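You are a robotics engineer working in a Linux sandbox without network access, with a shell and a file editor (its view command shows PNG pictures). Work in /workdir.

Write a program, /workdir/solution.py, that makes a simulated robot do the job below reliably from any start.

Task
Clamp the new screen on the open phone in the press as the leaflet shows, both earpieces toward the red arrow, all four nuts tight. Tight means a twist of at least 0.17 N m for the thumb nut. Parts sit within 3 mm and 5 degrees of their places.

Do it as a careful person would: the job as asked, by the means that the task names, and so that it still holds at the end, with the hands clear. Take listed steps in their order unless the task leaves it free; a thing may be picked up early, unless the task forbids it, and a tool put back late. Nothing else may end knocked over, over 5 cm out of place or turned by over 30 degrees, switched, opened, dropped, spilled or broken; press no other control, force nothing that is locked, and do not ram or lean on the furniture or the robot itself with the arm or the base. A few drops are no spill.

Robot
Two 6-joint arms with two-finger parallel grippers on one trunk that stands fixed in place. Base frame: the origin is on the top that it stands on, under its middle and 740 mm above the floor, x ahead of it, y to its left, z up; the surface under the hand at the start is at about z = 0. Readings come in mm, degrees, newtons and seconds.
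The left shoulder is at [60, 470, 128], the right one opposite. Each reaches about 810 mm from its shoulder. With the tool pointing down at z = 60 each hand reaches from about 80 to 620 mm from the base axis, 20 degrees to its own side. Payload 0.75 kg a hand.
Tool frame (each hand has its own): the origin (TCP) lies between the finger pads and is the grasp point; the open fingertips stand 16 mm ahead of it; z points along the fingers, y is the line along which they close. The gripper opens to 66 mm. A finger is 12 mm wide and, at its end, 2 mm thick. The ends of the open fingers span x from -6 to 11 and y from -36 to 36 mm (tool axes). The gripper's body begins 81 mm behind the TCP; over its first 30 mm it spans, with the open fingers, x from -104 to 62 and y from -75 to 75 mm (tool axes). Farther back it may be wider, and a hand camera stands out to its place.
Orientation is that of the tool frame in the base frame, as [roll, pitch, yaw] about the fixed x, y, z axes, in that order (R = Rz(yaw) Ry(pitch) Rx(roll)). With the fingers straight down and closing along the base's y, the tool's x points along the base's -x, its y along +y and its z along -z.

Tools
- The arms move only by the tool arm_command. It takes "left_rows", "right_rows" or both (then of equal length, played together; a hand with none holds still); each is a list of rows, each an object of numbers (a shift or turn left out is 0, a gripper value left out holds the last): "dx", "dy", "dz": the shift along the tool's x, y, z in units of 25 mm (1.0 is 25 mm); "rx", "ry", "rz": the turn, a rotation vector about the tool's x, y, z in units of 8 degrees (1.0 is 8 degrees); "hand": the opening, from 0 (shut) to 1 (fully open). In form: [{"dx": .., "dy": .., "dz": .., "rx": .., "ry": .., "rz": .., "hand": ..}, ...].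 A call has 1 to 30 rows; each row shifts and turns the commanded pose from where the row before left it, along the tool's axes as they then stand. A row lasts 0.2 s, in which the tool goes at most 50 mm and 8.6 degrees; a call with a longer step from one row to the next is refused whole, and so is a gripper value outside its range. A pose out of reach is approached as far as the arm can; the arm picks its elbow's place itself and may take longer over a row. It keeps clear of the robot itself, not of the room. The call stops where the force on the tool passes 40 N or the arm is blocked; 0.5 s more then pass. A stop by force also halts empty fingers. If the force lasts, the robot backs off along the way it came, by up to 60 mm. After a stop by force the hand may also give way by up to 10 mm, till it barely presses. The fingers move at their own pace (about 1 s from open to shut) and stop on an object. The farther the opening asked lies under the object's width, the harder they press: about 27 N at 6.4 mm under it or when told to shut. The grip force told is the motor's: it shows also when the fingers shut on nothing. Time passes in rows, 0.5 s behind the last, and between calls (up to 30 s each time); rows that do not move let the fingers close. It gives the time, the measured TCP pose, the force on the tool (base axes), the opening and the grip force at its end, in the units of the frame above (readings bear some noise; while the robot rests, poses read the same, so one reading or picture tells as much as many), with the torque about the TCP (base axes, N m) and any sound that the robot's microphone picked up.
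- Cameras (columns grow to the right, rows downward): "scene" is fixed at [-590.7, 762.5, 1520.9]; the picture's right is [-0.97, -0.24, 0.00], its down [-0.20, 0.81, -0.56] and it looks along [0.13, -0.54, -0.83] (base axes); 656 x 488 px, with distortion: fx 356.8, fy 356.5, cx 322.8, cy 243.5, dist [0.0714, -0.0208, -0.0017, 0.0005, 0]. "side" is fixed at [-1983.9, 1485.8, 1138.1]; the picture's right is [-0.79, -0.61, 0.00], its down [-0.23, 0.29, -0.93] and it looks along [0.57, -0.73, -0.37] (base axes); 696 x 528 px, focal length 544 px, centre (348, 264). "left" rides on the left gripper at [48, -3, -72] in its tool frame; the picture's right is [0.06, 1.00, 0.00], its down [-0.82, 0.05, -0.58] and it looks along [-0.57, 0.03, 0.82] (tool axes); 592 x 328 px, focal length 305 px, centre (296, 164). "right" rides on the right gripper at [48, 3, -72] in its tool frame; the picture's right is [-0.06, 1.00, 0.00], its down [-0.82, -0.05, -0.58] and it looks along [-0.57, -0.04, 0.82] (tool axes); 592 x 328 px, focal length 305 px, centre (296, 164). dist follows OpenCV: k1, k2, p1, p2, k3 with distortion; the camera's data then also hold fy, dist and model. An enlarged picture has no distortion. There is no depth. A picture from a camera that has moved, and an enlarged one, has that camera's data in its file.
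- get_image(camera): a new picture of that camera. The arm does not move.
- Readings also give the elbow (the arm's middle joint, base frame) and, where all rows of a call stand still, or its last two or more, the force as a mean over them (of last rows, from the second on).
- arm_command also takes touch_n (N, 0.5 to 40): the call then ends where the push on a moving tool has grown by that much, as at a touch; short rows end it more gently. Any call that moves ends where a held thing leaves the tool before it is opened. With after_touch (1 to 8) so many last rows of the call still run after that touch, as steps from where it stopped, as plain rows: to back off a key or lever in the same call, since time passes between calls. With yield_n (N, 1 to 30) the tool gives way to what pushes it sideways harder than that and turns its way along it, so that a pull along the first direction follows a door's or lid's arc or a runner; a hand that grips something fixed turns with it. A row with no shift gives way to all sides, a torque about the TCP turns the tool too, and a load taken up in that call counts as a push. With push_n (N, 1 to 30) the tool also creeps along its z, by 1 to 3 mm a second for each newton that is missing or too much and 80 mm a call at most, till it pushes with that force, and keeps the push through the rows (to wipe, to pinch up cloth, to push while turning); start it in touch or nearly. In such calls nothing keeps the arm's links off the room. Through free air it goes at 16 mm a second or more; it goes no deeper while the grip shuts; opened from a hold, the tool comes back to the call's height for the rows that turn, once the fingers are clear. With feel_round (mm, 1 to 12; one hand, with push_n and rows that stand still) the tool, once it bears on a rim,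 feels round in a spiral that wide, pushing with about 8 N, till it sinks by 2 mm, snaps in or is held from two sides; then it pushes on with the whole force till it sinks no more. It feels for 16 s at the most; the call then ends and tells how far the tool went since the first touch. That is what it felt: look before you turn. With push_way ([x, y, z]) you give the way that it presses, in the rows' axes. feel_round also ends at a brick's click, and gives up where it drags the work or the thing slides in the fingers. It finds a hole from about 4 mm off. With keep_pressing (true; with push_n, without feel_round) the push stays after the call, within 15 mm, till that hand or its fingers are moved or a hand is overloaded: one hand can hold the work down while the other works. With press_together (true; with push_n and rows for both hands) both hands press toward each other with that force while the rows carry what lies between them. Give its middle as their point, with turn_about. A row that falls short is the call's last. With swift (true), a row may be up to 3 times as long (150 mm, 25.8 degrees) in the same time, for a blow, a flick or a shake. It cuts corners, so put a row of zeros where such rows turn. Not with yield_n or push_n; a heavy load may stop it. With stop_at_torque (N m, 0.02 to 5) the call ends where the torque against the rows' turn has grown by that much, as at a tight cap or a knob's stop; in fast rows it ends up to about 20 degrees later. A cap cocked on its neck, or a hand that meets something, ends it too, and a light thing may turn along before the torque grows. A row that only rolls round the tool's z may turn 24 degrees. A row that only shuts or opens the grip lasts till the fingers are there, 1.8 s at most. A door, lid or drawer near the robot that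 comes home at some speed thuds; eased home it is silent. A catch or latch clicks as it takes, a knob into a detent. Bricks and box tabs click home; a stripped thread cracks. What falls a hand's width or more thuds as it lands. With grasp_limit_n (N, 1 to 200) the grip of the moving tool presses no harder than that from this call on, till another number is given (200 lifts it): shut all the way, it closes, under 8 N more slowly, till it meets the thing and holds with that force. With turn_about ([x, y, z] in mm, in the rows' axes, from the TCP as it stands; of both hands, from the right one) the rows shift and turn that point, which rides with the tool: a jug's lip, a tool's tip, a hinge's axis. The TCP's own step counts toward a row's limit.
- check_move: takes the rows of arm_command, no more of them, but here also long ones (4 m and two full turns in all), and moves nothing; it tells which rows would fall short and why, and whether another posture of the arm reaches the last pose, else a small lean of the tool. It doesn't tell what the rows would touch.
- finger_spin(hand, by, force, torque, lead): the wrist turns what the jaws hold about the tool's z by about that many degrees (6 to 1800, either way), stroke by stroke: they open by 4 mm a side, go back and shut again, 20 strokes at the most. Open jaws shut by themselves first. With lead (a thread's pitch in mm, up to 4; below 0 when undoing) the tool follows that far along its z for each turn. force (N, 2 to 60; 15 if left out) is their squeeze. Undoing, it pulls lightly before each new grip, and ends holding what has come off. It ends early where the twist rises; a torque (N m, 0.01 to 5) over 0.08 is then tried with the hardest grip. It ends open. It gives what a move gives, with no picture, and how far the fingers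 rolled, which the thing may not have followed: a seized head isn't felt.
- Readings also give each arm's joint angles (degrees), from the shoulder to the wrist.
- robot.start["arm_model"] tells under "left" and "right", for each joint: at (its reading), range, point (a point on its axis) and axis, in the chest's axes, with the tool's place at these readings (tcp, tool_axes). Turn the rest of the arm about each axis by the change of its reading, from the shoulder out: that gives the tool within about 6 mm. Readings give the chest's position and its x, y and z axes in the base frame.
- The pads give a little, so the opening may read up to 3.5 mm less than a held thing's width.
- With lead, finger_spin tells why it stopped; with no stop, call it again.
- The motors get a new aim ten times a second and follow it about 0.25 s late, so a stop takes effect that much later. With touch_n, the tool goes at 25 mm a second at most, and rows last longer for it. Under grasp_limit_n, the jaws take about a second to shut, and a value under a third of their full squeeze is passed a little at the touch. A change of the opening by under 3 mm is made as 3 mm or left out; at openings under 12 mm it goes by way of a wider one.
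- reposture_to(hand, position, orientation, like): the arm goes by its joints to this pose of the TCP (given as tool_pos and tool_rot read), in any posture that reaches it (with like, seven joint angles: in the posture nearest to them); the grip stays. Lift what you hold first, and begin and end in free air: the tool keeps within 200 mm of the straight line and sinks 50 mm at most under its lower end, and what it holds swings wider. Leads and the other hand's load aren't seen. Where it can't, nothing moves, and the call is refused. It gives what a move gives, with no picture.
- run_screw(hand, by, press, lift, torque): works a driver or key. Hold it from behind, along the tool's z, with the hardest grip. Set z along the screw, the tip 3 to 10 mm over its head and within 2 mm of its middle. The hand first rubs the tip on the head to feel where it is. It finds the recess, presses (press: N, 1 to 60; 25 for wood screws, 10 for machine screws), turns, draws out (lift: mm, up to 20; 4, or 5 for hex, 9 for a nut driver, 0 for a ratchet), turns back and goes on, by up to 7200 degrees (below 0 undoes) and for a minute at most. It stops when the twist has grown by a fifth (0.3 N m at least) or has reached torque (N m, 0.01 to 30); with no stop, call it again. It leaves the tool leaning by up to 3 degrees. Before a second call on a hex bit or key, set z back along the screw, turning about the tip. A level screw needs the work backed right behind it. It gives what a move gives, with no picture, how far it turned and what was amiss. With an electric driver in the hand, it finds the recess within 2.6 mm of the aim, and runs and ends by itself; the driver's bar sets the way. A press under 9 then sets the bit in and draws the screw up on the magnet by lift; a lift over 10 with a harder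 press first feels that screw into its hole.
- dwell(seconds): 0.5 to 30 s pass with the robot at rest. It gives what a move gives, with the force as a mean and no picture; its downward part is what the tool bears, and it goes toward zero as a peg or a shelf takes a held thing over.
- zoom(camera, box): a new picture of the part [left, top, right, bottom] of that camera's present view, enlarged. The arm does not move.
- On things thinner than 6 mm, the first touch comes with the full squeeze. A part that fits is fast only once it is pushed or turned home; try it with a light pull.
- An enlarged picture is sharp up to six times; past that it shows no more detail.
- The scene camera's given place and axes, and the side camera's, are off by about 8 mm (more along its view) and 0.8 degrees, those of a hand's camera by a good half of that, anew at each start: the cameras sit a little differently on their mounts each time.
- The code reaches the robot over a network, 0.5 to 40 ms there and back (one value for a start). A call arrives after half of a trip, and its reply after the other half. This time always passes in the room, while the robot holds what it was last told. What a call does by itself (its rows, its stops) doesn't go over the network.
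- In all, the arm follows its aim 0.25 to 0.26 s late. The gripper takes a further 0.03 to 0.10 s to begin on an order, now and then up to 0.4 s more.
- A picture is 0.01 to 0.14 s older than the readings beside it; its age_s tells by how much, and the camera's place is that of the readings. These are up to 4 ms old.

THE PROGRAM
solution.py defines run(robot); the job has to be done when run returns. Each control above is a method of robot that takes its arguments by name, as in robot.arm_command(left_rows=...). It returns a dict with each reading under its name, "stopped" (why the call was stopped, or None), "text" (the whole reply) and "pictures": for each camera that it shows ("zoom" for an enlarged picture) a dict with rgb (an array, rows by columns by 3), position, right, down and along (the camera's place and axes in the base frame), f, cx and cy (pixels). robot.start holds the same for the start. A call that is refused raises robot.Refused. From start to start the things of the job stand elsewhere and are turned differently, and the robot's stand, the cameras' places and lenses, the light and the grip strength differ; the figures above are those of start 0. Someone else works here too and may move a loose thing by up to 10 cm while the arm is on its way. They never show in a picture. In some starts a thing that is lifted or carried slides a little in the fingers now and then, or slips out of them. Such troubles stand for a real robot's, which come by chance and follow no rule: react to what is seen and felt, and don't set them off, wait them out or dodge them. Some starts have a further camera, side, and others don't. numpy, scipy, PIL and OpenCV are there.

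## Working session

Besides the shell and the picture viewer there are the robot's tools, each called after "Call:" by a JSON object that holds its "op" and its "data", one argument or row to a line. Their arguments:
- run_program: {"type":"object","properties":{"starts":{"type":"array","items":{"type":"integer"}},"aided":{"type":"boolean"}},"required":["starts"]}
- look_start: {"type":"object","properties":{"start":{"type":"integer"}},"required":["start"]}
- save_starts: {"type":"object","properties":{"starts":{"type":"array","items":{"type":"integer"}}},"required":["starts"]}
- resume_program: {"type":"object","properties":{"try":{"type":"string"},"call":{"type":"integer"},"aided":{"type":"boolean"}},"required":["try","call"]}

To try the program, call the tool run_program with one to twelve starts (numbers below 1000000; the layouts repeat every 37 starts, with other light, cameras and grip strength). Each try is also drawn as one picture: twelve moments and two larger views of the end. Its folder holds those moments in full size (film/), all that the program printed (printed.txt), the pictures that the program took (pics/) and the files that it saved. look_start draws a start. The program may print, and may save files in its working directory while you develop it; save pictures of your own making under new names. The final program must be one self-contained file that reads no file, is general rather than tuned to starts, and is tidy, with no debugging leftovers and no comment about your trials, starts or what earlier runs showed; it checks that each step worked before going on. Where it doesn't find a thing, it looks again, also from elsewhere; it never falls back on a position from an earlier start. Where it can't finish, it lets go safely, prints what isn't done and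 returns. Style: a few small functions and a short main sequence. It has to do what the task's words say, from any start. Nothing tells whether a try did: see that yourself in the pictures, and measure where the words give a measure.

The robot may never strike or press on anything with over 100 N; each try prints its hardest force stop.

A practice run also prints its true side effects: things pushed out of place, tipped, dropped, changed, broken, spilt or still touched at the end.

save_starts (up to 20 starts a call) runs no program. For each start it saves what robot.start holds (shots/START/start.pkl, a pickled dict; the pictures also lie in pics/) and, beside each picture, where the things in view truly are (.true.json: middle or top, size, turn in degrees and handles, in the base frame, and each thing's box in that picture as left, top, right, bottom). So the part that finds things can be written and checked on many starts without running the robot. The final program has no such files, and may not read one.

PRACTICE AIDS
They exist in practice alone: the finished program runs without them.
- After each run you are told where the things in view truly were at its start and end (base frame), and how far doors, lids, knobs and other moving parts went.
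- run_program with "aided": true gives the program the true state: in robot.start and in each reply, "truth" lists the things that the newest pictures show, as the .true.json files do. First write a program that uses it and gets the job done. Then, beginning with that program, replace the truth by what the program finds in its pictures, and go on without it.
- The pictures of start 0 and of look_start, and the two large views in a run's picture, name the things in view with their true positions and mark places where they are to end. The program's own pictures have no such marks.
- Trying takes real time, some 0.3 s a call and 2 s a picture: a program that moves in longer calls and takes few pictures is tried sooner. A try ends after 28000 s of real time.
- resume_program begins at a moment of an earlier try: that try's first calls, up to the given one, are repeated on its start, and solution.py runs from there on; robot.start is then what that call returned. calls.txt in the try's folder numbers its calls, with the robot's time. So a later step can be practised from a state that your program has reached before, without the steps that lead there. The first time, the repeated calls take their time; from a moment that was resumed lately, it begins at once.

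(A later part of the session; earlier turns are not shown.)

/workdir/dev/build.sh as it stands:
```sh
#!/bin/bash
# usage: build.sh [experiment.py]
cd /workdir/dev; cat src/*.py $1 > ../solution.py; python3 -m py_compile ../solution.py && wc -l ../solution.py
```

```bash
cd /workdir/dev; cat src/10_geometry.py src/16_parts.py src/30_arm.py
```

```text
"""Clamp a new screen on an open phone in the screen press.

Units are mm and degrees; a pose is a 4 x 4 matrix.  The pose of a thing is
that of the middle of its top face, with x along its length and z up.
"""
import collections
import contextlib
import functools
import itertools
import re

import cv2
import numpy as np
from scipy.ndimage import gaussian_filter1d
from scipy.optimize import least_squares
from scipy.spatial.transform import Rotation

inv = np.linalg.inv
norm = np.linalg.norm


class Trouble(Exception):
    """A step did not work out."""


# ---------------------------------------------------------------- geometry

def pose(xyz=(0, 0, 0), turn=(0, 0, 0)):
    """The pose with this position and this rotation vector."""
    result = np.eye(4)
    result[:3, :3] = cv2.Rodrigues(np.radians(np.asarray(turn, float)))[0]
    result[:3, 3] = xyz
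    return result


def flat(x=0, y=0, z=0, yaw=0):
    return pose((x, y, z), (0, 0, yaw))


def twist(frame):
    """Position and rotation vector of a pose, as six numbers."""
    return np.r_[frame[:3, 3], Rotation.from_matrix(frame[:3, :3]).as_rotvec(degrees=True)]


def apply(frame, points):
    return points @ frame[:3, :3].T + frame[:3, 3]


def raised(frame, height):
    return flat(z=height) @ frame


def yaw_of(frame):
    return np.degrees(np.arctan2(frame[1, 0], frame[0, 0]))


def lean_of(frame):
    return np.degrees(np.arccos(np.clip(frame[2, 2], -1, 1)))


def apart(a, b):
    """Horizontal distance between two poses."""
    return norm(a[:2, 3] - b[:2, 3])


def on_axis(axis, frame):
    """A pose, set straight and centred on the z axis of another."""
    local = inv(axis) @ frame
    return axis @ flat(z=local[2, 3], yaw=yaw_of(local))


def unit(vectors):
    return vectors / (norm(vectors, axis=-1, keepdims=True) + 1e-12)


def about(axis, degrees):
    """Rotation matrices about one coordinate axis, for any array of angles."""
    angle = np.radians(degrees)
    i, j = (axis + 1) % 3, (axis + 2) % 3
    result = np.zeros(np.shape(angle) + (3, 3))
    result[..., axis, axis] = 1
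    result[..., i, i] = result[..., j, j] = np.cos(angle)
    result[..., j, i] = np.sin(angle)
    result[..., i, j] = -np.sin(angle)
    return result


class Linkage:
    """Forward and inverse kinematics of one arm; both take arrays of cases."""

    def __init__(self, model, chest):
        shoulder, elbow, wrist = np.array(model['point'])[[1, 3, 5]]
        rise = elbow - shoulder
        self.shoulder = shoulder + chest
        self.upper, self.fore, self.hand = norm(rise), norm(wrist - elbow), norm(model['tcp'] - wrist)
        ahead = rise[:2] @ unit((wrist - shoulder)[:2])
        self.crank = np.degrees(np.arctan2(ahead, rise[2])) - model['at'][1]
        self.limits = np.delete(model['range'], 2, 0).T

    def forward(self, q):
        waist = about(2, q[..., 0])
        upper = waist @ about(1, q[..., 1] + self.crank)
        fore = waist @ about(1, q[..., 1] + q[..., 2] - 90)
        tool = fore @ about(0, q[..., 3]) @ about(1, q[..., 4]) @ about(0, q[..., 5]) @ about(1, 90)
        result = np.zeros(q.shape[:-1] + (4, 4))
        result[..., :3, :3], result[..., 3, 3] = tool, 1
        result[..., :3, 3] = (self.shoulder + self.upper * upper[..., 2]
                              + self.fore * fore[..., 0] + self.hand * tool[..., 2])
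        return result

    def inverse(self, tool):
        x, y, z = np.moveaxis(tool[..., :3, 3] - self.hand * tool[..., :3, 2] - self.shoulder, -1, 0)
        cosine = (x * x + y * y + z * z - self.upper ** 2 - self.fore ** 2) / (2 * self.upper * self.fore)
        bend = np.arccos(np.clip(cosine, -1, 1))
        slope = (np.arctan2(np.hypot(x, y), z)
                 - np.arctan2(self.fore * np.sin(bend), self.upper + self.fore * np.cos(bend)))
        waist = np.arctan2(y, x)
        fore = about(2, np.degrees(waist)) @ about(1, np.degrees(slope + bend) - 90)
        m = fore.swapaxes(-1, -2) @ tool[..., :3, :3] @ about(1, -90)
        q = np.stack([waist, slope, bend, np.arctan2(m[..., 1, 0], -m[..., 2, 0]),
                      np.arccos(np.clip(m[..., 0, 0], -1, 1)), np.arctan2(m[..., 0, 1], m[..., 0, 2])], -1)
        return np.degrees(q) + [0, -self.crank, self.crank, 0, 0, 0]


def prism(rim, height):
    """The outline of a convex prism under a rim."""
    up = np.eye(12)[8]
    return lambda eye: np.vstack([rim[facing(rim, eye) != (eye[2] > 0)] + up,
                                  lowered(rim[facing(rim, eye) != (eye[2] < -height)], height) - up])


def flanks(eye, radius, top, bottom, count, tint):
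    """The two lines along which a cylinder's wall turns out of sight."""
    angle = np.degrees(np.arctan2(eye[1], eye[0]) + np.arccos(min(radius / norm(eye[:2]), 1)) * np.array([1, -1]))
    return np.vstack([line(radius * out + top * UP, radius * out + bottom * UP, count, out, tint)
                      for out in about(2, angle)[:, :, 0]])


def placed(shape, frame):
    """A shape as it stands in another frame."""
    def there(eye):
        points, tangents, outward, tints = np.split(shape(apply(inv(frame), eye)), 4, 1)
        return edges(apply(frame, points), tangents @ frame[:3, :3].T, outward @ frame[:3, :3].T, tints)
    return there


def patch(left, right, near, far, tint, pitch=4):
    """A rectangle printed on a top face."""
    return oblong(right - left, far - near, .5, pitch, tint) + np.r_[(left + right) / 2, (near + far) / 2, np.zeros(10)]


def face(*parts):
    """A shape that looks the same from everywhere above it."""
    rows = np.vstack(parts)
    return lambda eye: rows


def slab_shape(tint, width=57.4, marks=()):
    return face(oblong(121.5, width, 7, 3, tint), *marks)


PHONE_MARKS = [lowered(mark, -.2) for mark in (patch(-43.6, 22.9, -22.5, 8.3, -DARK), patch(48.7, 53.9, -10.2, 10.2, -DARK, 2),
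                                               patch(-57.4, 57.4, -25.7, 25.7, DARK))]
SCREEN_MARKS = [patch(-54.5, 44.1, -25.5, 25.5, DARK, 3), patch(49.8, 53.4, -10.3, 10.3, DARK, 2)]
BAR_TOP = face(oblong(89.6, 17.6, 2, 2, YELLOW), *[arc((x, 0, 0), 4, 14, DARK) for x in (32.8, -32.8)])
NUT_CORNERS = 12.54 * about(2, np.arange(12) * 30)[:, :, 0]
NUT_HEAD_HEIGHT = 10.4
NUT_HEAD = prism(np.vstack([line(NUT_CORNERS[i - 1], NUT_CORNERS[i], 4, tint=DARK) for i in range(12)]), NUT_HEAD_HEIGHT)
NUT_BORE, NUT_COLLAR = arc((0, 0, 0), 3.33, 16), arc((0, 0, -14), 7, 24)
PIN_FLAT = arc((0, 0, 0), 3.62, 16)


def nut_shape(eye):
    parts = [NUT_HEAD(eye)]
    slope = (eye[2] + 7) / norm(eye)
    if slope > .3:
        parts.append(NUT_BORE)
    if slope < -.3:
        parts += [NUT_COLLAR, lowered(NUT_BORE, 14)]
    if abs(slope) < .6:
        parts.append(flanks(eye, 12.3, 0, -NUT_HEAD_HEIGHT, 6, DARK))
    if abs(slope) <= .3:
        parts += [NUT_COLLAR[facing(NUT_COLLAR, eye) != (slope < 0)], flanks(eye, 7, -11.5, -14, 2, ANY)]
    return np.vstack(parts)


def pin_shape(length):
    """A pin that shows this far down from its top."""
    body = prism(arc((0, 0, 0), 5, 24), length - 2.2)
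    return lambda eye: np.vstack([lowered(body(eye + 2.2 * UP), 2.2), PIN_FLAT,
                                  flanks(eye, 5, -2.2, -length, 14, ANY)])


LEAFLET_FOOT = face(line((-210, 0, 0), (210, 0, 0), 28, tint=-DARK),
                    line((210, 0, 0), (210, 30, 0), 12, tint=-DARK), line((-210, 30, 0), (-210, 0, 0), 12, tint=-DARK))


# ---------------------------------------------------------------- moving an arm

DOWN = pose(turn=(0, 180, 0))
FULL_OPENING = 66
TRAVEL_ELBOW, WORK_ELBOW = 45, 35  # least bends: in a straighter arm, the joints' friction reads as a collision
DESCENT = np.array([1, 1, 1, 1, -1, 1])  # the side from which each joint runs up to an exact pose
RUN_UP = DESCENT * [.45, .6, .6, .6, .6, .8]
FINEST_SCALE = 4.5  # pixels per mm


def tool_pose(readings, side):
    turn = Rotation.from_euler('xyz', readings[side + '_tool_rot'], degrees=True)
    return pose(readings[side + '_tool_pos'], turn.as_rotvec(degrees=True))


def camera_pose(picture):
    turn = Rotation.from_matrix(np.transpose([picture['right'], picture['down'], picture['along']]))
    return pose(picture['position'], turn.as_rotvec(degrees=True))


def rows_through(frames):
    steps = [twist(inv(a) @ b) / [25, 25, 25, 8, 8, 8] for a, b in zip(frames, frames[1:])]
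    return [dict(zip(('dx', 'dy', 'dz', 'rx', 'ry', 'rz'), step.tolist())) for step in steps]


class Arm:
    """One arm.  Poses are true ones; q (measured) and aim (commanded) are the motors' angles."""

    def __init__(self, robot, side):
        start = robot.start
        self.robot, self.side = robot, side
        self.links = Linkage(start['arm_model'][side], np.array(start['chest position']))
        self.stated_mount = inv(tool_pose(start, side)) @ camera_pose(start['pictures'][side])
        self.mount, self.offsets, self.base = self.stated_mount, np.zeros(6), np.eye(4)
        self.read(start)
        self.aim = self.q
        self.bias = np.zeros(6)  # what the aim needs on top of sag and friction, as learned on the way
        self.shift = np.zeros(3)  # what the aim needs to bring a flat part between the pins, likewise
        self.verdicts = {}
        self.load = self.hold = None  # the thing in the hand, and its pose in the tool's frame

    def read(self, reply):
        self.reply = reply
        self.q = self.links.inverse(tool_pose(reply, self.side))
        self.opening = reply[self.side + '_opening']

    def heed(self, reply):
        """Take in the reply to a move; False if the move was cut short."""
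        self.read(reply)
        if reply['stopped']:
            self.aim = self.q
            log('STOP', reply['stopped'][:90], self.tool[:3, 3], self.q.round(), reply['clock'])
            if self.load and 'left the tool' in reply['stopped']:
                raise Trouble('the %s slipped out of the fingers' % self.load.kind.name)
        odd(self, reply)
        return not reply['stopped'] and 'short' not in reply['text']

    def tool_at(self, q):
        return self.base @ self.links.forward(q + self.offsets)

    def joints_for(self, tool):
        return self.links.inverse(inv(self.base) @ tool) - self.offsets

    @property
    def tool(self):
        return self.tool_at(self.q)

    def reaches(self, tool, elbow=TRAVEL_ELBOW):
        q = self.joints_for(tool)
        low, high = self.links.limits
        straight = np.minimum(q[..., 2], q[..., 2] + self.offsets[2]) < elbow
        past_trunk = (tool[..., 0, 3] < 125) & (tool[..., 1, 3] * np.sign(self.links.shoulder[1]) < -30)
        return ((q > low + 8) & (q < high - 8)).all(-1) & (q[..., 4] > 15) & (abs(q[..., 3]) < 80) & ~straight & ~past_trunk

    def keeps_clear(self, tool):
        """Whether the robot lets the hand come down to a pose, with some room to its own base."""
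        inward = (self.links.shoulder - tool[:3, 3]) * [1, 1, 0]
        key = tuple((twist(tool) / 6).round())
        if norm(inward) < 230 and key not in self.verdicts:
            goal = pose(4 * unit(inward)) @ tool
            aims = np.vstack([np.linspace(self.aim, self.joints_for(raised(goal, 40)), 5), self.joints_for(goal)])
            reply = self.robot.check_move(**{self.side + '_rows': rows_through(self.links.forward(aims))})
            self.verdicts[key] = not re.search(r'short: row (\d, )*[45]', reply['text'])
        return self.verdicts.get(key, True)

    def aim_for(self, q, way):
        """The aim that brings the joints to q against their sag and friction, going this way."""
        lever = (2 * self.links.upper * np.sin(np.radians(q[1] + self.links.crank))
                 + 1.3 * self.links.fore * np.sin(np.radians(q[1] + q[2])))
        sag = np.array([0, -.1 - .00175 * lever, -.28, 0, -.1, .1])
        play = np.array([.14, .62 + .00085 * abs(lever), .5, .17, .22, .25])
        return q + sag + way * play

    def jump(self, aim):
        """Set the aim outright.  Over a short way this lands more exactly than rows do."""
        goal = self.links.forward(aim)
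        turn = Rotation.from_matrix(goal[:3, :3]).as_euler('xyz', degrees=True)
        try:
            reply = self.robot.reposture_to(hand=self.side, position=goal[:3, 3].tolist(), orientation=turn.tolist(),
                                            like=list(self.reply[self.side + '_joint angles']))
        except self.robot.Refused as e:
            log('JUMP REFUSED', e)
            reply = self.robot.arm_command(**{self.side + '_rows': self.rows([aim])[:30]})
        self.aim = aim
        self.heed(reply)

    def sync(self):
        """Stay, and make the aim known again after a call that moved it."""
        self.aim = self.q
        self.jump(self.aim_for(self.q, 0))

    def rows(self, aims):
        """The rows that lead through these aims."""
        fine = [self.aim]
        for aim in aims:
            step = twist(inv(self.links.forward(fine[-1])) @ self.links.forward(aim))
            fine += list(np.linspace(fine[-1], aim, 2 + int(max(norm(step[:3]) / 46, norm(step[3:]) / 8.2)))[1:])
        self.aim = fine[-1]
        return rows_through(self.links.forward(np.array(fine)))

    def play(self, rows, **limits):
        """False if the robot stopped on the way."""
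        for first in range(0, len(rows), 30):
            if not self.heed(self.robot.arm_command(**{self.side + '_rows': rows[first:first + 30]}, **limits)):
                if not self.reply['stopped']: log('SHORT', tail(self.reply))
                self.sync()
                return False
        return True

    def roll(self, degrees, **limits):
        """Turn the last joint alone; False if the robot stopped on the way."""
        count = 1 + int(abs(degrees) / 23.9)
        self.aim = self.aim + degrees * np.eye(6)[5]
        return self.play([dict(rz=float(degrees) / count / 8)] * count, **limits)

    def follow(self, path, opening=None):
        """Take the joints through a list of angles; False if the robot stopped on the way."""
        aims, before, way = [], self.q, np.zeros(6)
        for q in path:
            way = np.where(abs(q - before) > .04, np.sign(q - before), way)
            aims.append(self.aim_for(q, way))
            before = q
        rows = self.rows(aims)
        if opening is not None:
            rows[0]['hand'] = min(opening / FULL_OPENING, 1)
        return self.play(rows)

    def rest(self):
        """Let the arm come to rest where it is, with no joint on the point of slipping."""
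        self.follow([self.q])

    def set_fingers(self, opening):
        self.rest()
        self.play([dict(hand=min(opening / FULL_OPENING, 1))])

    def leaned(self, tool, elbow=TRAVEL_ELBOW):
        """The pose, leaned outward as far as the arm needs to reach it."""
        axis = np.cross(unit((tool[:3, 3] - self.links.shoulder) * [1, 1, 0]), UP)
        options = np.array([pose(turn=axis * lean) @ tool for lean in range(31)])
        options[:, :3, 3] = tool[:3, 3]
        return options[self.reaches(options, elbow).argmax()]

    def course(self, start, goal, pace=40):
        """The joints' angles from pose to pose, by pace mm a row, never lower than the straight way."""
        first, last = self.joints_for(start), self.joints_for(goal)
        count = 1 + int(max(norm(goal[:3, 3] - start[:3, 3]) / pace, abs(last - first).max() / 16))
        frames = self.tool_at(np.linspace(first, last, count + 1)[1:])
        line = np.linspace(start[:3, 3], goal[:3, 3], count + 1)[1:]
        if apart(start, goal) < 80:
            frames[:, :3, 3] = line
        else:
            frames[:, 2, 3] = np.maximum(frames[:, 2, 3], line[:, 2])
        return list(self.joints_for(frames))

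    def glide(self, goal, pace=40, opening=None):
        return self.follow(self.course(self.tool, goal, pace), opening)

    def rise(self, height, pace=3):
        return self.glide(raised(self.tool, height), pace)

    def step(self, tool):
        """Make one exact move down to a pose; returns how far each joint is from there."""
        q = self.joints_for(tool)
        way = np.sign(q - self.q) * (abs(q - self.q) > .05)
        self.jump(self.aim_for(q, way) + self.bias * (way == DESCENT))
        self.read(self.robot.dwell(seconds=.5))
        return q - self.q

    def learn(self, lag):
        self.bias = np.clip(self.bias + lag, -.7, .7)

    def hover(self, goal, within, point=np.zeros(3)):
        """Come down on a pose in free air, until a point of the tool meets its place."""
        for attempt in range(7):
            self.jump(self.aim_for(self.joints_for(goal) - RUN_UP, -DESCENT))
            lag = self.step(goal)
            miss = apply(goal, point) - apply(self.tool, point)
            log('   hover', miss, 'lag', lag, 'bias', self.bias)
            if norm(miss[:2]) < within * (1 + attempt / 5) and abs(miss[2]) < 1.2:
                return
            self.learn(lag * (.5 if attempt else .9))
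        if norm(miss[:2]) > 3 or abs(miss[2]) > 7:
            raise Trouble('the %s hand does not get to its place' % self.side)

    def sink(self, goal, stride=7):
        """Go straight down to a pose in steps; False if something is in the way."""
        height = self.tool[2, 3] - goal[2, 3]
        for left in np.linspace(height, 0, 2 + int(abs(height) / stride))[1:]:
            lag = self.step(raised(goal, left))
            short = self.tool[2, 3] - goal[2, 3] - left
            log('   sink', round(left, 1), (raised(goal, left) - self.tool)[:3, 3], self.reply[self.side + '_contact_force'])
            if short > 5:
                return False
            if short < 2.2:
                self.learn(lag * [0, .3, .3, 0, .3, 0])
        if short > 2.2:
            self.step(raised(goal, -2.5))
        return self.tool[2, 3] - goal[2, 3] < 2.2

    def picture(self):
        self.rest()
        return View(self, self.robot.get_image(camera=self.side)['pictures'][self.side])

    def close_up(self, points):
        """An enlarged picture that shows these points."""
        self.rest()
        whole = View(self, self.robot.start['pictures'][self.side])
        pixels = np.clip(whole.project(points), 0, whole.size)
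        half = whole.size / 2 * np.clip((np.ptp(pixels, axis=0) / whole.size).max(), 1 / 4, 1)
        middle = np.clip((pixels.min(0) + pixels.max(0)) / 2, half, whole.size - half)
        box = [int(round(edge)) for edge in np.r_[middle - half, middle + half]]
        picture = self.robot.zoom(camera=self.side, box=box)['pictures']['zoom']
        return View(self, picture, FINEST_SCALE * norm(points.mean(0) - whole.pose[:3, 3]) / picture['f'])
```

```bash
cd /workdir/dev; cat src/50_world.py src/65_stock.py src/66_survey.py; cat mk.py
```

```text
# ---------------------------------------------------------------- things and the room they take

class Kind:
    """A kind of thing: its size, its looks, and how it is gripped."""

    def __init__(self, name, size, radius, shape=None, turns=(0, 180), hold=0, bite=0, count=1):
        self.name, self.size, self.radius, self.shape, self.count = name, np.array(size, float), radius, shape, count
        self.turns = np.array([flat(yaw=turn) for turn in turns])  # the turns that leave it the same
        self.hold, self.bite = hold, bite  # depth of the grip's middle, and how far the fingertips go past it

    def lying(self, roll=0, yaw=0):
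        """The pose of one that is rolled over this far, with its middle at the origin."""
        return flat(yaw=yaw) @ pose(turn=(roll, 0, 0)) @ flat(z=self.size[2] / 2)


ROUND = range(0, 360, 30)
PIN = Kind('guide pin', (10, 10, 44), 5, pin_shape(42), ROUND, 12, 10, 4)
BED = Kind('bed', (121.5, 57.4, 8), 7, slab_shape(RED), hold=3, bite=3.8)
PHONE = Kind('phone', (121.5, 57.4, 8), 7, slab_shape(BLUE, marks=PHONE_MARKS), [0], 3, 3.8)
SCREEN = Kind('screen', (121.5, 57.4, 2.6), 7, slab_shape(ANY, marks=SCREEN_MARKS), [0], 1.5, 3)
PAD = Kind('pad', (121.5, 57.4, 8), 7, slab_shape(GREEN), hold=3, bite=3.8)
PLATE = Kind('pressure plate', (121.5, 57.4, 8), 7, slab_shape(ANY), hold=3, bite=3.8)
BAR = Kind('clamp bar', (89.6, 17.6, 10), 2, BAR_TOP, hold=4, bite=4.5, count=2)
NUT = Kind('thumb nut', (25, 25, 14), 12.5, nut_shape, range(15, 360, 30), 4.5, 5.5, 4)
PARTS = [BED, PHONE, SCREEN, PAD, BAR, PLATE, NUT, PIN]
PRESS = Kind('press', (200, 120, PRESS_TOP), 6.5, press_shape, [0])
STUD = Kind('stud', (6, 6, STUD_HEIGHT), 3)
RACK = Kind('rack', (150, 80, 14), 4, face(oblong(150, 80, 4, 4, WOOD)))
TRAY = Kind('tray', (230, 220, 6), 4, face(oblong(230, 220, 4, 6, WOOD)))
LEAFLET = Kind('leaflet', (420, 328, 10), 0)
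LEAFLET_SLOPE = pose(turn=(54, 0, 0)) @ flat(y=LEAFLET.size[1] / 2)  # from its foot to its middle
TRAY_RESTS = 14  # the parts lie on blocks of this height
RACK_HOLES = [(x, y, 34) for y in (20, -20) for x in (57, 19, -19, -57)]
TABLE = Kind('table', (4000, 4000, 100), 0)


class Thing:
    def __init__(self, kind, frame):
        self.kind, self.pose, self.seated = kind, frame, False

    def distance(self, points):
        """How far points are outside the thing (below zero: inside)."""
        half, radius = self.kind.size / 2, self.kind.radius
        beyond = abs(apply(inv(self.pose), points) + half * UP) - half + [radius, radius, 0]
        beside = norm(np.maximum(beyond[..., :2], 0), axis=-1) + np.minimum(beyond[..., :2].max(-1), 0) - radius
        return np.hypot(np.maximum(beside, 0), np.maximum(beyond[..., 2], 0)) + np.minimum(np.maximum(beside, beyond[..., 2]), 0)

    @property
    def middle(self):
        return apply(self.pose, -self.kind.size[2] / 2 * UP)

    def points(self, margin=0):
        """Points on and in the thing, grown by a margin."""
        half, radius = self.kind.size / 2, self.kind.radius
        points = lattice(-half - margin, half + margin, 9)
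        corners = points[:, :2] - np.clip(points[:, :2], radius - half[:2], half[:2] - radius)
        points[:, :2] -= unit(corners) * np.maximum(norm(corners, axis=1, keepdims=True) - radius - margin, 0)
        return apply(self.pose, points - half * UP)


def lattice(low, high, pitch):
    axes = [np.linspace(a, b, 2 + int((b - a) / pitch)) for a, b in zip(low, high)]
    return np.stack(np.meshgrid(*axes), -1).reshape(-1, 3)


def post(x, y, radius, height):
    return Thing(Kind('post', (2 * radius, 2 * radius, height), radius), flat(x, y, height))


TIP, PAD_MIDDLE = 16.4, 1.5
FINGER_SECTIONS = np.array([[-81, -40, 35, 42], [-45, -24, 28, 24], [-20, -9, 18, 13], [TIP, -5, 9, 2.5]])  # z, x, x, thickness
FINGER = np.vstack([lattice((back, 0, z), (front, thickness, z), 6 if z > -40 else 16) for z in np.r_[TIP:-40:-5, -45:-82:-12]
                    for back, front, thickness in [[np.interp(z, *FINGER_SECTIONS[:, [0, k]].T) for k in (1, 2, 3)]]])
HAND = np.vstack([lattice((-108, -79, -111), (66, 79, -77), 18), lattice((32, -20, -77), (66, 20, -54), 18),
                  lattice((-45, -45, -240), (45, 45, -130), 30)])


def hand_points(opening):
    finger = FINGER + [0, opening / 2, 0]
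    return np.vstack([finger, finger * [1, -1, 1], HAND])


def clearance(points, obstacles):
    """The least distance of points from the obstacles, up to 20 mm."""
    middle = points.mean(0)
    near = norm(points - middle, axis=1).max() + 20
    return min([thing.distance(points).min() for thing in obstacles if thing.distance(middle) < near] + [20])


# ---------------------------------------------------------------- taking stock

LEVELS = [((10, 21), (3, 3, .7, .3, .3, 3), True),  # chart heights and doubt for parts that rest level,
          (range(10, 90, 11), (4, 4, 4, 8, 8, 4), False)]  # and for those that lean or have fallen


def best_views(bench, views, point):
    """The three views that show a point best."""
    sharp, tall = np.array([sharpness(view, point[None])[0] for view in views]), bench.tall()
    seeing = (views[i] for i in np.argsort(-sharp) if sharp[i])
    return list(itertools.islice((view for view in seeing if clearance(np.linspace(point, view.pose[:3, 3], 40), tall) > 0), 3))


def block(views, thing, others, within=60):
    """Tell the views what may hide a part of this thing."""
    near = [other for other in others if other.kind is not TABLE and other.distance(thing.points()).min() < within]
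    for view in views:
        view.blockers = near


def overlaps(thing, others, depth):
    """Whether a thing reaches this deep into another one, or another's middle lies in it."""
    points = thing.points(-thing.kind.radius / 3)
    return any(other.distance(points).min() < -depth or thing.distance(other.middle) < 0
               or other.distance(thing.middle) < 1 for other in others)


def examine(bench, thing, guesses, views, doubt):
    """The best fit of a thing's shape from these guesses."""
    block(views, thing, [other for other in bench.obstacles(thing) if other.kind is not STUD or thing.kind is not NUT], 40)
    return max((Fit(thing.kind.shape, guess, views, doubt) for guess in guesses), key=lambda fit: fit.merit)


def support(things, point):
    """The height of the topmost of these things at a place."""
    return max(TRAY_RESTS if thing.kind is TRAY else thing.pose[2, 3] for thing in things
               if thing.distance(np.r_[point[:2], thing.pose[2, 3]]) < 3)


def admit(bench, kind, candidates, views, doubt, solid):
    """Add the best of some candidates, pairs of score and pose, to the things that are known."""
    rated = []
    for score, frame in candidates:
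        seeing = best_views(bench, views, Thing(kind, frame).middle)
        if seeing:
            fit = examine(bench, Thing(kind, frame), [frame, frame @ flat(yaw=180)][:1 + (len(kind.turns) == 1)], seeing, doubt)
            doubts = sum(ghost.kind is kind and apart(ghost.pose, fit.pose) < 10 for ghost in bench.ghosts)
            rated.append((score + fit.merit - .2 * doubts, Thing(kind, fit.pose), score))
        if len(rated) > 2 * kind.count + 3:
            break
    for rating, thing, score in sorted(rated, key=lambda pair: -pair[0]):
        log('   candidate', kind.name, thing.pose[:3, 3].round(), round(lean_of(thing.pose)), round(rating, 2), round(score, 2), overlaps(thing, solid + bench.things, 3))
        double = kind is NUT and any(norm((other.middle - thing.middle)[:2]) < 17 for other in bench.things if other.kind is NUT)
        if bench.missing(kind) and rating > (1.1 if kind is NUT else 1.25) and not (double or overlaps(thing, solid + bench.things, 3)):
            bench.things.append(thing)


def candidates(bench, kind, charts, resting):
    """The likeliest free places in some charts."""
    height = kind.size.min()
    lying = flat(z=-height / 2) @ kind.lying(90 if kind is PIN else 0)
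    sweep = 1 if kind is NUT else 360 / min(len(kind.turns), 2)
    spots = [spot for chart in charts for spot in chart.spots(placed(kind.shape, lying), sweep, 50)]
    grounds = bench.fixtures + [thing for thing in bench.things if thing.seated or kind is NUT is not thing.kind]
    for score, frame in sorted(spots, key=lambda spot: -spot[0]):
        drop = frame[2, 3] - height - support(grounds, frame[:3, 3]) if resting else 0
        frame = raised(frame, -drop) @ lying
        if abs(drop) < 9 and not overlaps(Thing(kind, frame), bench.obstacles(), 4):
            yield score, frame


def take_stock(bench, views):
    """Find the loose parts: first where they were last known, then all over the bench."""
    known = [(.55, thing) for thing in bench.things if not thing.seated] + [(.75, thing) for thing in bench.hints]
    bench.things = [thing for thing in bench.things if thing.seated]
    chart = functools.cache(lambda height: Chart(views, height))
    for kind in PARTS:
        admit(bench, kind, [(score, thing.pose) for score, thing in known if thing.kind is kind], views, (2, 2, 1, .5, .5, 3), [])
    for (heights, doubt, resting), kind in itertools.product(LEVELS, PARTS):
        if bench.missing(kind):
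            admit(bench, kind, candidates(bench, kind, map(chart, heights), resting), views, doubt, bench.fixtures)
    log('STOCK', [(t.kind.name[-4:], *t.middle.round().astype(int).tolist(), round(lean_of(t.pose))) for t in bench.things if not t.seated and t.kind is not PIN], 'missing', [k.name for k in PARTS if bench.missing(k)])
    DATA.append(('stock', [pack(v) for v in views] if bench.surveys > 1 else None, [(t.kind.name, t.pose, t.seated) for t in bench.things]))


def find_fixtures(views, known):
    """The leaflet, the tray and the rack."""
    chart, found = Chart(views, 10), []
    for kind, shape, sweep in ((LEAFLET, LEAFLET_FOOT, 360), (TRAY, TRAY.shape, 180), (RACK, RACK.shape, 180)):
        spot = next(spot for _, spot in chart.spots(shape, sweep, 50) if clearance(spot[None, :3, 3], known + found) > 5)
        fit = Fit(shape, spot, views, (4, 4, 4, .1, .1, 2))
        log('  fixture', kind.name, twist(inv(known[0].pose) @ fit.pose).round(), round(fit.merit, 2))
        if fit.merit < .3:
            raise Trouble('the %s is not to be seen' % kind.name)
        frame = flat(*fit.pose[:2, 3], kind.size[2], yaw_of(fit.pose))
        found.append(Thing(kind, frame @ LEAFLET_SLOPE if kind is LEAFLET else frame))
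    return found


# ---------------------------------------------------------------- looking around

SURVEY_SHIFTS = np.array([[0, 0, 0], [-35, -70, 0], [25, 70, 0], [-60, 50, -20], [20, -30, -20]])


def look_around(bench):
    """Pictures of the whole bench: each hand rolls its camera round above one half, each time from elsewhere."""
    views, shift = [], SURVEY_SHIFTS[bench.surveys % len(SURVEY_SHIFTS)]
    bench.surveys += 1
    for arm in bench.arms:
        side = np.sign(arm.links.shoulder[1])
        place = np.array([270, 220 * side - 50, 240]) + shift
        for yaw in (150, 90, 30, -30, -90, -150):
            bench.travel(arm, flat(*place, bearing(arm, place) - side * yaw) @ DOWN, FULL_OPENING)
            views.append(arm.picture())
    return views


def search_press(views):
    """The press's pose as the best of these views shows it, or None."""
    fits = [sight(press_shape, spot @ flat(yaw=yaw), view, (12, 12, 8, 3, 3, 3))[0] for view in views
            for _, spot in Chart([view], PRESS_TOP).spots(press_shape, 360, 2) for yaw in (0, 180)]
    best = max(fits, key=lambda fit: fit.count * fit.match)
    return best.pose if best.match > .7 and best.count > 60 else None


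def calibrate_on_press(bench, press, survey):
    """Look at the press from many sides with each hand, and calibrate by that; returns the press's pose."""
    views, fingers = {arm: [] for arm in bench.arms}, {}
    for arm in bench.arms[::-1]:
        for number, tool in enumerate(calibration_poses(arm, press)):
            if number:
                arm.glide(tool)
            else:
                bench.travel(arm, tool)
            views[arm].append(arm.picture())
        fingers[arm] = sight_fingers(views[arm] + [view for view in survey if view.arm is arm])
    for attempt in range(3):
        sightings = {arm: [seen for view in views[arm] for seen in [sight_press(view, press)] if seen] for arm in bench.arms}
        log('sightings', [len(seen) for seen in sightings.values()], [f is not None for f in fingers.values()])
        for arm in bench.arms:
            if len(sightings[arm]) < 3:
                finds = ((view, search_press([view])) for view in views[arm])
                sightings[arm] = [seen for view, at in finds if at is not None for seen in [sight_press(view, at)] if seen]
        if min(map(len, sightings.values())) < (6 if attempt == 2 else 1):
            raise Trouble('the press is not seen well enough')
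        press, close = calibrate(press, sightings, fingers), sum(views.values(), [])
        for view in close + survey:
            view.place()
        press = max(press, press @ flat(yaw=180), key=lambda at: Fit(press_shape, at, close, [.5] * 6, [3, 2], False).count)
    KEEP.update(sv=[pack(v) for v in survey], cv=[pack(v) for v in close], press=press, cal={a.side: (a.offsets, a.mount, a.base) for a in bench.arms})
    return press


def stud_frame(bench, top):
    """The top of a stud, leaned by the few degrees that the nearer arm needs to reach a nut on it."""
    frame = bench.nearest(top).leaned(pose(top[:3, 3] + 25 * UP) @ DOWN, WORK_ELBOW) @ inv(DOWN)
    frame[:3, 3] = top[:3, 3]
    return frame


def get_bearings(bench):
    """Find the press, calibrate the arms on it, and find all else."""
    survey = look_around(bench)
    rough = search_press(survey)
    if rough is None:
        raise Trouble('the press is not to be seen')
    press = calibrate_on_press(bench, flat(*rough[:2, 3], PRESS_TOP, yaw_of(rough)), survey)
    fixtures = [Thing(PRESS, press)] + [Thing(STUD, press @ flat(*at, STUD_HEIGHT)) for at in STUDS]
    fixtures += find_fixtures(survey, fixtures)
    bench.press, bench.fixtures = press, bench.fixtures + fixtures
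    bench.studs = [stud_frame(bench, thing.pose) for thing in fixtures if thing.kind is STUD]
    bench.hints = ([Thing(PIN, fixtures[-1].pose @ flat(*at)) for at in RACK_HOLES]
                   + [Thing(PIN, press @ flat(*at, PIN_HEIGHT)) for at in HOLES])
    take_stock(bench, survey)
    if any(map(bench.missing, PARTS)):
        take_stock(bench, survey + look_around(bench))
    return True
# dry run against the kinematic mock, with vision stubbed out
from d6 import *
import lib, mock
from mock import Mock
class M(Mock):
    Refused=KeyError
    def dwell(s,seconds):s.r['clock']+=seconds;return s.rep()
    def check_move(s,**k):
        h=[h for h in s.P if h+'_rows' in k][0];P=s.P[h]
        for r in k[h+'_rows']: P=P@pose([r.get(a,0)*25 for a in('dx','dy','dz')],[r.get(a,0)*8 for a in('rx','ry','rz')])
        v=P[:2,3]-[60,470*(1 if h=='left' else -1)];rad=abs(P[:2,1]@unit(v))>.5;tilt=P[:2,2]@unit(v)
        return dict(text='would fall short: row 4, 5' if norm(v)<(155 if rad or abs(tilt)<.25 else 135) else 'ok')
    def rep(s):
        for h in('left','right'):
            s.r[h+'_ft_torque']=[0,0,.6]
            if s.r[h+'_opening']<1: s.r[h+'_opening']=22.1
        return Mock.rep(s)
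K={k.name:k for k in PARTS+[PRESS,STUD,RACK,TRAY,LEAFLET]}
def world(st):
    b,V,T,D,un,fx=mk(st);th,fx=pickle.load(open(f'/tmp/stock{st}.pkl','rb'))
    b.things=[Thing(K[n],p) for n,p in th];b.fixtures=b.fixtures[:8]+[Thing(K[n],p) for n,p in fx]
    m=b.robot=M(D['start'])
    for a in b.arms: a.robot=m;a.read(m.rep());a.aim=a.q
    b.studs=[stud_frame(b,t.pose) for t in b.fixtures if t.kind is STUD]
    return b
lib.refit=lambda *a:True;lib.identify=lambda *a:True;lib.check_grip=lambda *a:None;lib.refit_hold=lambda *a:0;lib.find_collar=lambda *a:None
lib.look_around=lambda b:None;lib.take_stock=lambda *a:None
_pp=Bench.plan_push;_po=lib.push_out
def pp(b,t,a): b.last=_pp(b,t,a);return b.last
def po(b,t):
    r=_po(b,t)
    if r: t.pose=pose(b.last[1]*.8)@t.pose;print('push',t.kind.name,t.middle.round(),twist(b.last[0]@DOWN).round(),b.last[1].round())
    return r
Bench.plan_push=pp;lib.push_out=po
Arm.aim_for=lambda s,q,w:q;Arm.close_up=lambda s,p:None
if __name__=='__main__':
  for st in map(int,sys.argv[1:]):
    L=[];lib.log=lambda *a:L.append(a);b=world(st);t0=time.time();out=[]
    try:
        *stack,nuts=assembly(b.press,b.studs)
        for step,fn in [(s,install) for s in stack]+[(nuts,clamp)]:
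            for i in range(14):
                n=len(L);t1=time.time();r=fn(b,*step)
                for a in L[n:]:
                    if a[0] in('PICK','ASIDE'):out.append('%s%s:%s'%('' if a[0]=='PICK' else 'ASIDE ',a[1][-4:],a[2][0]))
                    if a[0]=='  grip' and (abs(a[1][4])>1 or abs(a[1][3])>1):out[-1]+='(p%d)'%norm(a[1][3:5])
                    if 'rooms' in a[0] and max(a[1])<8:out.append('room%d'%max(a[1]))
                if time.time()-t1>8:out.append('%ds'%(time.time()-t1))
                if r:break
            else: raise Trouble('endless')
    except Trouble as e: out.append('TROUBLE '+str(e))
    print('==',st,[round(lean_of(s)) for s in b.studs if lean_of(s)>.5],'%.0fs'%(time.time()-t0),' '.join(out),flush=True)
```

```bash
cd /workdir/dev; export OMP_NUM_THREADS=1; ./build.sh; cat lib.py | head -30; (python3 mk.py 0 1 2 3 4 5 6 7 8 9 > /tmp/mkA.txt 2>&1 &); python3 mk.py 10 11 12 13 14 15 16 17 18 19 > /tmp/mkB.txt 2>&1; sleep 20; cat /tmp/mkA.txt /tmp/mkB.txt
```

```text
1677 ../solution.py
import glob,pickle,os,sys,time
_d=os.path.dirname(os.path.abspath(__file__))
for _f in sorted(glob.glob(_d+'/src/*.py')): exec(compile(open(_f).read(),_f,'exec'))
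np.set_printoptions(precision=2,suppress=True,linewidth=200)
def draw(view,shape,frame,scale=2,im=None,col=(0,255,0),gamma=.7):
    if im is None: im=cv2.resize(((view.rgb[...,::-1]/255)**gamma*255).astype(np.uint8),None,fx=scale,fy=scale,interpolation=cv2.INTER_CUBIC)
    if shape is None: return im
    p,uv,n,t=outline_in(view,shape,frame)
    if len(p):
        s,ok=find_edges(view,uv,n,t,2)
        for a,b,c in zip(uv,s,ok): cv2.circle(im,tuple((a*scale-.5).round().astype(int).tolist()),1,col if c and abs(b)<.9 else (0,0,255),-1)
    return im
def sheet(ims,cols,path):
    h=max(i.shape[0] for i in ims);w=max(i.shape[1] for i in ims)
    ims=[cv2.copyMakeBorder(i,0,h-i.shape[0],0,w-i.shape[1],0) for i in ims]
    ims=ims+[np.zeros_like(ims[0])]*(-len(ims)%cols)
    cv2.imwrite(path,np.vstack([np.hstack(ims[i:i+cols]) for i in range(0,len(ims),cols)]))
def rd(r,h):
    t=np.eye(4);t[:3,3]=r[h+'_tool_pos'];t[:3,:3]=Rotation.from_euler('xyz',r[h+'_tool_rot'],degrees=True).as_matrix();return t
class FakeRobot:
    def __init__(s,start): s.start=start
def load(path):
    D=pickle.load(open(path,'rb'));r=FakeRobot(D['start']);A={}
    for s in('left','right'):
        a=A[s]=Arm(r,s)
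        if 'cal' in D: a.offsets,a.mount,b=D['cal'][s];a.base=pose(b) if len(b)==3 else b
    def un(p,at=None):
        if p is None:return None
        a=A[p['side']];a.q=p['q'];a.opening=p['opening'];v=View(a,p)
        return v if at is None else View(a,p,FINEST_SCALE*norm(at-v.pose[:3,3])/p['f'])
== 0 [] 6s  pin:r  pin:r  pin:r  pin:r bed:l hone:l reen:l pad:l late:r  bar:r  bar:r  nut:r  nut:r  nut:r ASIDE  nut:r(p9)  nut:r
== 1 [2] 14s  pin:r(p8)  pin:r  pin:r(p33)  pin:r(p25) bed:l hone:l reen:l pad:l late:r(p16)  bar:r ASIDE  nut:r  bar:r(p50)  nut:l  nut:r ASIDE  nut:l(p8)  nut:l ASIDE  nut:r  nut:l
== 2 [1] 13s  pin:r  pin:r  pin:r(p8)  pin:r(p8) bed:l(p16) hone:l(p25) reen:l(p25) pad:l(p25) ASIDE  nut:r late:r  bar:r  bar:r  nut:r  nut:r  nut:r  nut:r
== 3 [3] 16s  pin:r(p8)  pin:r  pin:r(p33)  pin:r(p33) bed:l hone:l reen:l pad:l ASIDE  nut:l late:l  bar:r(p8) ASIDE  bar:r  bar:l  nut:l  nut:r ASIDE  nut:r  nut:l ASIDE  nut:r  nut:l
== 4 [] 11s  pin:r  pin:r  pin:r(p17)  pin:r(p25) bed:l hone:l reen:l pad:l late:r  bar:r  bar:r(p16)  nut:l  nut:r ASIDE  nut:r  nut:l ASIDE  nut:r  nut:l
== 5 [] 25s  pin:r  pin:r  pin:r  pin:r bed:l hone:l reen:l pad:l late:r  bar:r  bar:r  nut:r  nut:r  nut:r ASIDE  nut:l(p34) 16s  nut:r
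== 6 [] 9s  pin:r  pin:r  pin:r  pin:r bed:l hone:l reen:l pad:l late:r  bar:r(p8)  bar:r(p8)  nut:r  nut:r  nut:r  nut:r
== 7 [4] 13s  pin:r  pin:r  pin:r(p25)  pin:r(p25) bed:l hone:l reen:l pad:l late:l  bar:r  bar:r(p45)  nut:r ASIDE  nut:l(p12)  nut:l ASIDE  nut:r  nut:l ASIDE  nut:r  nut:l
== 8 [2] 16s  pin:r  pin:r  pin:r(p8)  pin:r(p8) bed:l(p16) hone:l(p25) reen:l(p25) pad:l(p25) late:r  bar:r  bar:r  nut:r  nut:r  nut:r ASIDE  nut:r(p16)  nut:r
== 9 [] 7s  pin:r  pin:r  pin:r  pin:r bed:l hone:l reen:l pad:l late:r(p8)  bar:r(p13) ASIDE  nut:r  bar:r  nut:r  nut:r  nut:r  nut:r
== 10 [] 7s  pin:r  pin:r  pin:r  pin:r bed:l hone:l(p13) reen:l pad:l(p13) ASIDE  nut:r late:r  bar:r  bar:r  nut:r  nut:r  nut:r  nut:r
push clamp bar [ 223. -425.    5.] [ 163. -382.   18.  -17.   29.   58.] [55. -0.  0.]
== 11 [] 50s  pin:r  pin:r  pin:r  pin:r bed:l hone:l reen:l pad:l late:r  bar:r ASIDE  nut:r 20s 21s  bar:r  nut:r  nut:r  nut:r ASIDE  nut:r(p12)  nut:r
== 12 [] 10s  pin:r  pin:r  pin:r  pin:r bed:l hone:l reen:l pad:l late:r  bar:r  bar:r  nut:r  nut:r  nut:r ASIDE  nut:r(p8)  nut:l
== 13 [] 16s  pin:r  pin:r  pin:r(p8)  pin:r(p8) bed:l(p24) hone:l(p25) reen:l(p25) pad:l(p25) ASIDE  nut:r late:r  bar:r  bar:r  nut:r  nut:r  nut:r  nut:r
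== 14 [] 10s  pin:r  pin:r  pin:r  pin:r bed:l hone:l reen:l pad:l ASIDE  nut:r late:r  bar:l ASIDE  nut:r(p16)  bar:r  nut:r  nut:r  nut:l  nut:r
== 15 [] 9s  pin:r  pin:r  pin:r  pin:r bed:l hone:l reen:l pad:l late:r  bar:r  bar:r  nut:l  nut:r  nut:r ASIDE  nut:r(p16) ASIDE  nut:r(p16)  nut:r
== 16 [] 16s  pin:r  pin:r  pin:r  pin:r bed:l hone:l reen:l pad:l late:r  bar:l  bar:r  nut:r  nut:r  nut:r ASIDE  nut:r(p8)  nut:l
== 17 [] 6s  pin:r  pin:r  pin:r(p8)  pin:r(p17) bed:l hone:l reen:l pad:l late:r  bar:l  bar:r  nut:r  nut:r  nut:r ASIDE  nut:r  nut:l
== 18 [] 10s  pin:r  pin:r  pin:r(p8)  pin:r(p17) bed:l hone:l reen:l pad:l late:r  bar:r  bar:r(p8)  nut:r  nut:r  nut:r ASIDE  nut:r  nut:l
== 19 [] 16s  pin:r  pin:r  pin:r(p8)  pin:r(p8) bed:l(p16) hone:l(p25) reen:l(p25) pad:l(p25) late:r  bar:r  bar:r  nut:r  nut:r  nut:r ASIDE  nut:r(p9)  nut:r
```

```bash
cd /workdir; for s in 1 7; do echo == $s; grep -E "PICK|ASIDE|  grip|STOP|SHORT|TROUBLE|FORCE" runs/027_start$s/out.txt | cut -c1-190 | head -60; done
```

```text
== 1
FORCE 33 [52. 36. 54. 18. 87. 11.] 140.0
PICK guide pin right 152.7
FORCE 31 [ 35.  39.  50.   3.  92. -34.] 174.3
  grip [  1.  -0.  -5.  -2.  -8. -30.] 22.0 [ 36.  41.  63.   6.  69. -26.] [55. 35. 73.  3. 65. -6.]
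FORCE 33 [ 36.  39.  54.   6.  81. -26.] 177.1
PICK guide pin right 218.4
  grip [ 1.  0. -6.  0. -0.  0.] 22.0 [ 34.  42.  61.   2.  78. -57.] [53. 46. 54.  3. 81. 22.]
PICK guide pin right 260.5
  grip [ -1.   1.  -6. -13. -22. -59.] 22.0 [31. 24. 97.  2. 36. -0.] [62. 51. 47.  1. 59.  2.]
FORCE 35 [62. 43. 46.  1. 63.  2.] 286.7
FORCE 31 [62. 49. 46.  1. 61.  2.] 288.2
TROUBLE the guide pin does not go into its place 382.8
PICK guide pin right 433.9
  grip [ -1.   1.  -6. -13. -22. -59.] 22.0 [31. 24. 97.  2. 36. -0.] [62. 51. 47.  1. 59.  2.]
FORCE 32 [63. 43. 47.  1. 62.  2.] 494.8
FORCE 31 [63. 48. 48.  1. 60.  2.] 496.4
FORCE 37 [62. 47. 50.  1. 56.  1.] 498.0
FORCE 36 [62. 49. 40.  0. 67.  1.] 510.2
STOP stopped (right hand): the force on the tool passed its limit at 40 N (the readings are fro [351.51 109.65  50.44] [62. 53. 42.  1. 64.  2.] 515.0
FORCE 38 [62. 47. 46.  1. 61.  2.] 527.1
PICK guide pin right 527.9
  grip [ -1.   1.  -6. -13. -22. -59.] 22.0 [ 26.  21. 102.   5.  34.  -6.] [60. 56. 38.  2. 63. -1.]
FORCE 33 [60. 44. 45.  2. 58. -1.] 553.0
FORCE 31 [60. 50. 47.  2. 56. -1.] 554.5
FORCE 37 [59. 52. 36.  2. 66. -2.] 556.3
FORCE 39 [60. 55. 37.  2. 64. -1.] 566.1
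STOP stopped (right hand): the force on the tool passed its limit at 40 N (the readings are fro [387.85 107.58  73.57] [59. 54. 35.  2. 66. -2.] 571.4
STOP stopped (right hand): the force on the tool passed its limit at 40 N (the readings are fro [380.75 109.21  46.1 ] [60. 56. 38.  3. 63. -1.] 592.3
FORCE 33 [60. 55. 39.  3. 62. -1.] 594.1
STOP stopped in row 3 (right hand): the force on the tool passed its limit at 40 N (the reading [370.29 113.33  70.58] [61. 51. 42.  3. 61. -1.] 601.6
FORCE 33 [61. 51. 42.  3. 61. -1.] 601.6
PICK bed left 468.3
FORCE 37 [61. 45. 46.  3. 57. -1.] 604.5
  grip [ -1.   0.  10.   0.  -0. 180.] 66 [-16.  11. 116.   3.  52. -20.] [-56.  40.  66.   3.  72.  29.]
PICK phone left 661.6
  grip [ -1.   0.  10.   0.  -0. 180.] 66 [-39.   9. 120.   3.  50.  45.] [-56.  40.  65.   3.  74.  29.]
PICK screen left 709.1
  grip [ -1.   0.  13.   0.  -0. 180.] 66 [-32.  18. 105.   3.  56.  52.] [-56.  40.  65.   3.  75.  29.]
PICK pad left 752.1
  grip [ -1.   0.  10.   0.  -0. 180.] 66 [-27.  29.  86.   3.  63.  57.] [-56.  39.  64.   3.  75.  29.]
PICK pressure plate right 610.0
  grip [ -3.   0.  12.   0. -16.   0.] 66 [ 50.  19. 108.  -3.  38.  15.] [ 55.  45.  54.  12.  70. -39.]
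FORCE 33 [ 55.  42.  47.  12.  77. -37.] 824.6
PICK clamp bar right 854.4
  grip [ 1.  0.  9.  0. -0.  0.] 29.6 [ 36.  -7. 143.   3.  44. -25.] [56. 50. 41.  3. 90. 55.]
FORCE 35 [56. 46. 38.  1. 93. 54.] 884.7
FORCE 37 [56. 49. 42.  2. 90. 54.] 894.4
FORCE 36 [56. 49. 38.  2. 93. 54.] 899.2
FORCE 40 [56. 47. 39.  1. 92. 54.] 900.8
STOP stopped (right hand): the force on the tool passed its limit at 40 N (the readings are fro [375.08   3.71 105.61] [56. 47. 39.  1. 92. 54.] 901.4
FORCE 31 [56. 48. 40.  2. 91. 55.] 904.0
FORCE 31 [56. 48. 41.  2. 91. 55.] 906.7
FORCE 34 [56. 41. 48.  1. 85. 55.] 930.8
ASIDE thumb nut right [ 248. -101.   17.] 0 931.6
  grip [-0. -0.  6.  0. -0. 45.] 37.0 to [260.  28.  14.   0.   0.  15.]
PICK clamp bar right 964.9
  grip [-33.   0.   8. -50.   0. 173.] 29.6 [ 85.  13. 124. -43.  45. -74.] [  72.   53.   40.  -29.   79. -105.]
FORCE 32 [  72.   46.   46.  -30.   74. -102.] 991.5
FORCE 36 [  72.   49.   37.  -29.   82. -107.] 994.1
FORCE 33 [  72.   53.   37.  -29.   82. -106.] 1007.4
== 7
PICK guide pin right 153.3
  grip [ 1.  0. -6.  0. -0.  0.] 22.0 [ 39.  46.  54.  -1.  77. -52.] [58. 41. 63. -1. 74. 26.]
FORCE 33 [ 39.  44.  50.  -2.  82. -53.] 183.0
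PICK guide pin right 227.1
  grip [ 1.  0. -6.  0. -0.  0.] 22.0 [ 37.  41.  64.  -2.  73. -55.] [55. 45. 56. -1. 77. 24.]
PICK guide pin right 281.3
  grip [ -1.   1.  -6. -13. -22. -59.] 22.0 [33. 23. 99. -4. 31.  3.] [65. 51. 49. -4. 55.  4.]
FORCE 31 [65. 43. 47. -4. 58.  4.] 307.3
FORCE 33 [65. 49. 47. -4. 58.  4.] 308.8
PICK guide pin right 327.3
  grip [ -1.   1.  -6. -13. -22. -59.] 22.0 [ 28.  19. 104.   0.  30.  -4.] [62. 55. 40. -2. 59.  1.]
FORCE 31 [62. 44. 46. -2. 55.  1.] 352.6
FORCE 31 [62. 49. 48. -2. 53.  1.] 354.2
FORCE 36 [62. 51. 37. -3. 62.  0.] 356.2
FORCE 37 [62. 55. 38. -2. 60.  1.] 360.6
STOP stopped (right hand): the force on the tool passed its limit at 40 N (the readings are fro [383.03 105.16  46.24] [62. 55. 39. -2. 59.  1.] 363.6
FORCE 36 [62. 47. 47. -3. 53.  2.] 372.6
PICK bed left 125.8
  grip [ 1.  0. 10.  0. -0.  0.] 66 [-15.  12. 115.  -1.  61. -19.] [-53.  41.  64.  -1.  77.  36.]
PICK phone left 437.6
  grip [ -1.   0.  10.   0.  -0. 180.] 66 [-37.  10. 118.  -1.  54.  53.] [-53.  41.  64.  -1.  78.  36.]
PICK screen left 487.1
  grip [ -1.   0.  13.   0.  -0. 180.] 66 [-30.  21. 101.  -0.  60.  59.] [-53.  40.  63.  -1.  79.  36.]
PICK pad left 533.1
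  grip [ -1.   0.  10.   0.  -0. 180.] 66 [-26.  31.  83.   1.  68.  63.] [-53.  40.  63.  -1.  79.  36.]
PICK pressure plate left 586.4
  grip [ 1.  0. 11.  0. -0.  0.] 66 [ -77.   36.   78.   -1.   69. -111.] [-54.  40.  62.  -1.  81.  36.]
PICK clamp bar right 380.0
  grip [ -1.   0.   9.   0.  -0. 180.] 29.6 [ 45.  -8. 144.  -3.  42.  69.] [58. 49. 44. -1. 85. 57.]
FORCE 32 [58. 43. 46. -2. 84. 56.] 674.2
FORCE 34 [58. 45. 40. -2. 89. 55.] 676.9
FORCE 34 [58. 48. 41. -2. 88. 56.] 682.2
FORCE 37 [58. 48. 42. -2. 87. 56.] 684.0
FORCE 35 [58. 49. 43. -2. 86. 56.] 688.5
FORCE 35 [58. 42. 46. -2. 84. 56.] 697.6
PICK clamp bar right 698.4
  grip [-11.   0.   9.   0. -45.   0.] 29.6 [   9.   45.   73.   20.  100. -156.] [ 75.  54.  46. -47.  70.  85.]
FORCE 32 [ 76.  50.  47. -47.  71.  84.] 734.8
FORCE 31 [ 75.  54.  41. -44.  74.  79.] 763.5
FORCE 32 [ 75.  52.  41. -45.  74.  79.] 776.1
FORCE 30 [ 75.  53.  43. -45.  73.  80.] 792.0
FORCE 30 [ 75.  53.  43. -45.  73.  81.] 793.8
FORCE 33 [ 75.  53.  43. -45.  73.  81.] 797.4
FORCE 30 [ 76.  54.  46. -47.  71.  84.] 812.4
PICK thumb nut right 816.8
  grip [-0. -0.  6.  0. -0. 45.] 37.0 [38. 33. 79. -1. 65. -8.] [61. 43. 51. -1. 83. 14.]
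FORCE 32 [61. 43. 45. -1. 90. 14.] 844.0
FORCE 36 [61. 43. 48. -1. 87. 14.] 844.8
FORCE 36 [61. 42. 49. -2. 86. 10.] 846.4
FORCE 30 [-59.  41.  50.  -1.  91.   1.] 874.8
ASIDE thumb nut left [454.  26.   7.] 0 957.9
  grip [  -3.   -1.    6.   12.    2. -165.] 37.0 to [260. 125.  14.   0.   0. 105.]
FORCE 33 [-50.  54.  44.   6.  79. 128.] 973.6
PICK thumb nut left 1001.0
  grip [   0.    0.    6.   -0.   -0. -165.] 37.0 [-59.  19. 106.  -1.  57.  -0.] [-48.  36.  63.  -1.  83.  -4.]
ASIDE thumb nut right [ 283. -225.    8.] 0 870.2
  grip [-0. -0.  6.  0. -0. 45.] 37.0 to [260.  28.  14.   0.   0.  15.]
PICK thumb nut left 1140.2
  grip [ -0.   0.   6.  -0.  -0. -75.] 37.0 [-65.  33.  82.  -1.  67.  -6.] [-54.  27.  78.  -1.  77. -10.]
ASIDE thumb nut right [ 356. -267.    8.] 0 1188.5
```

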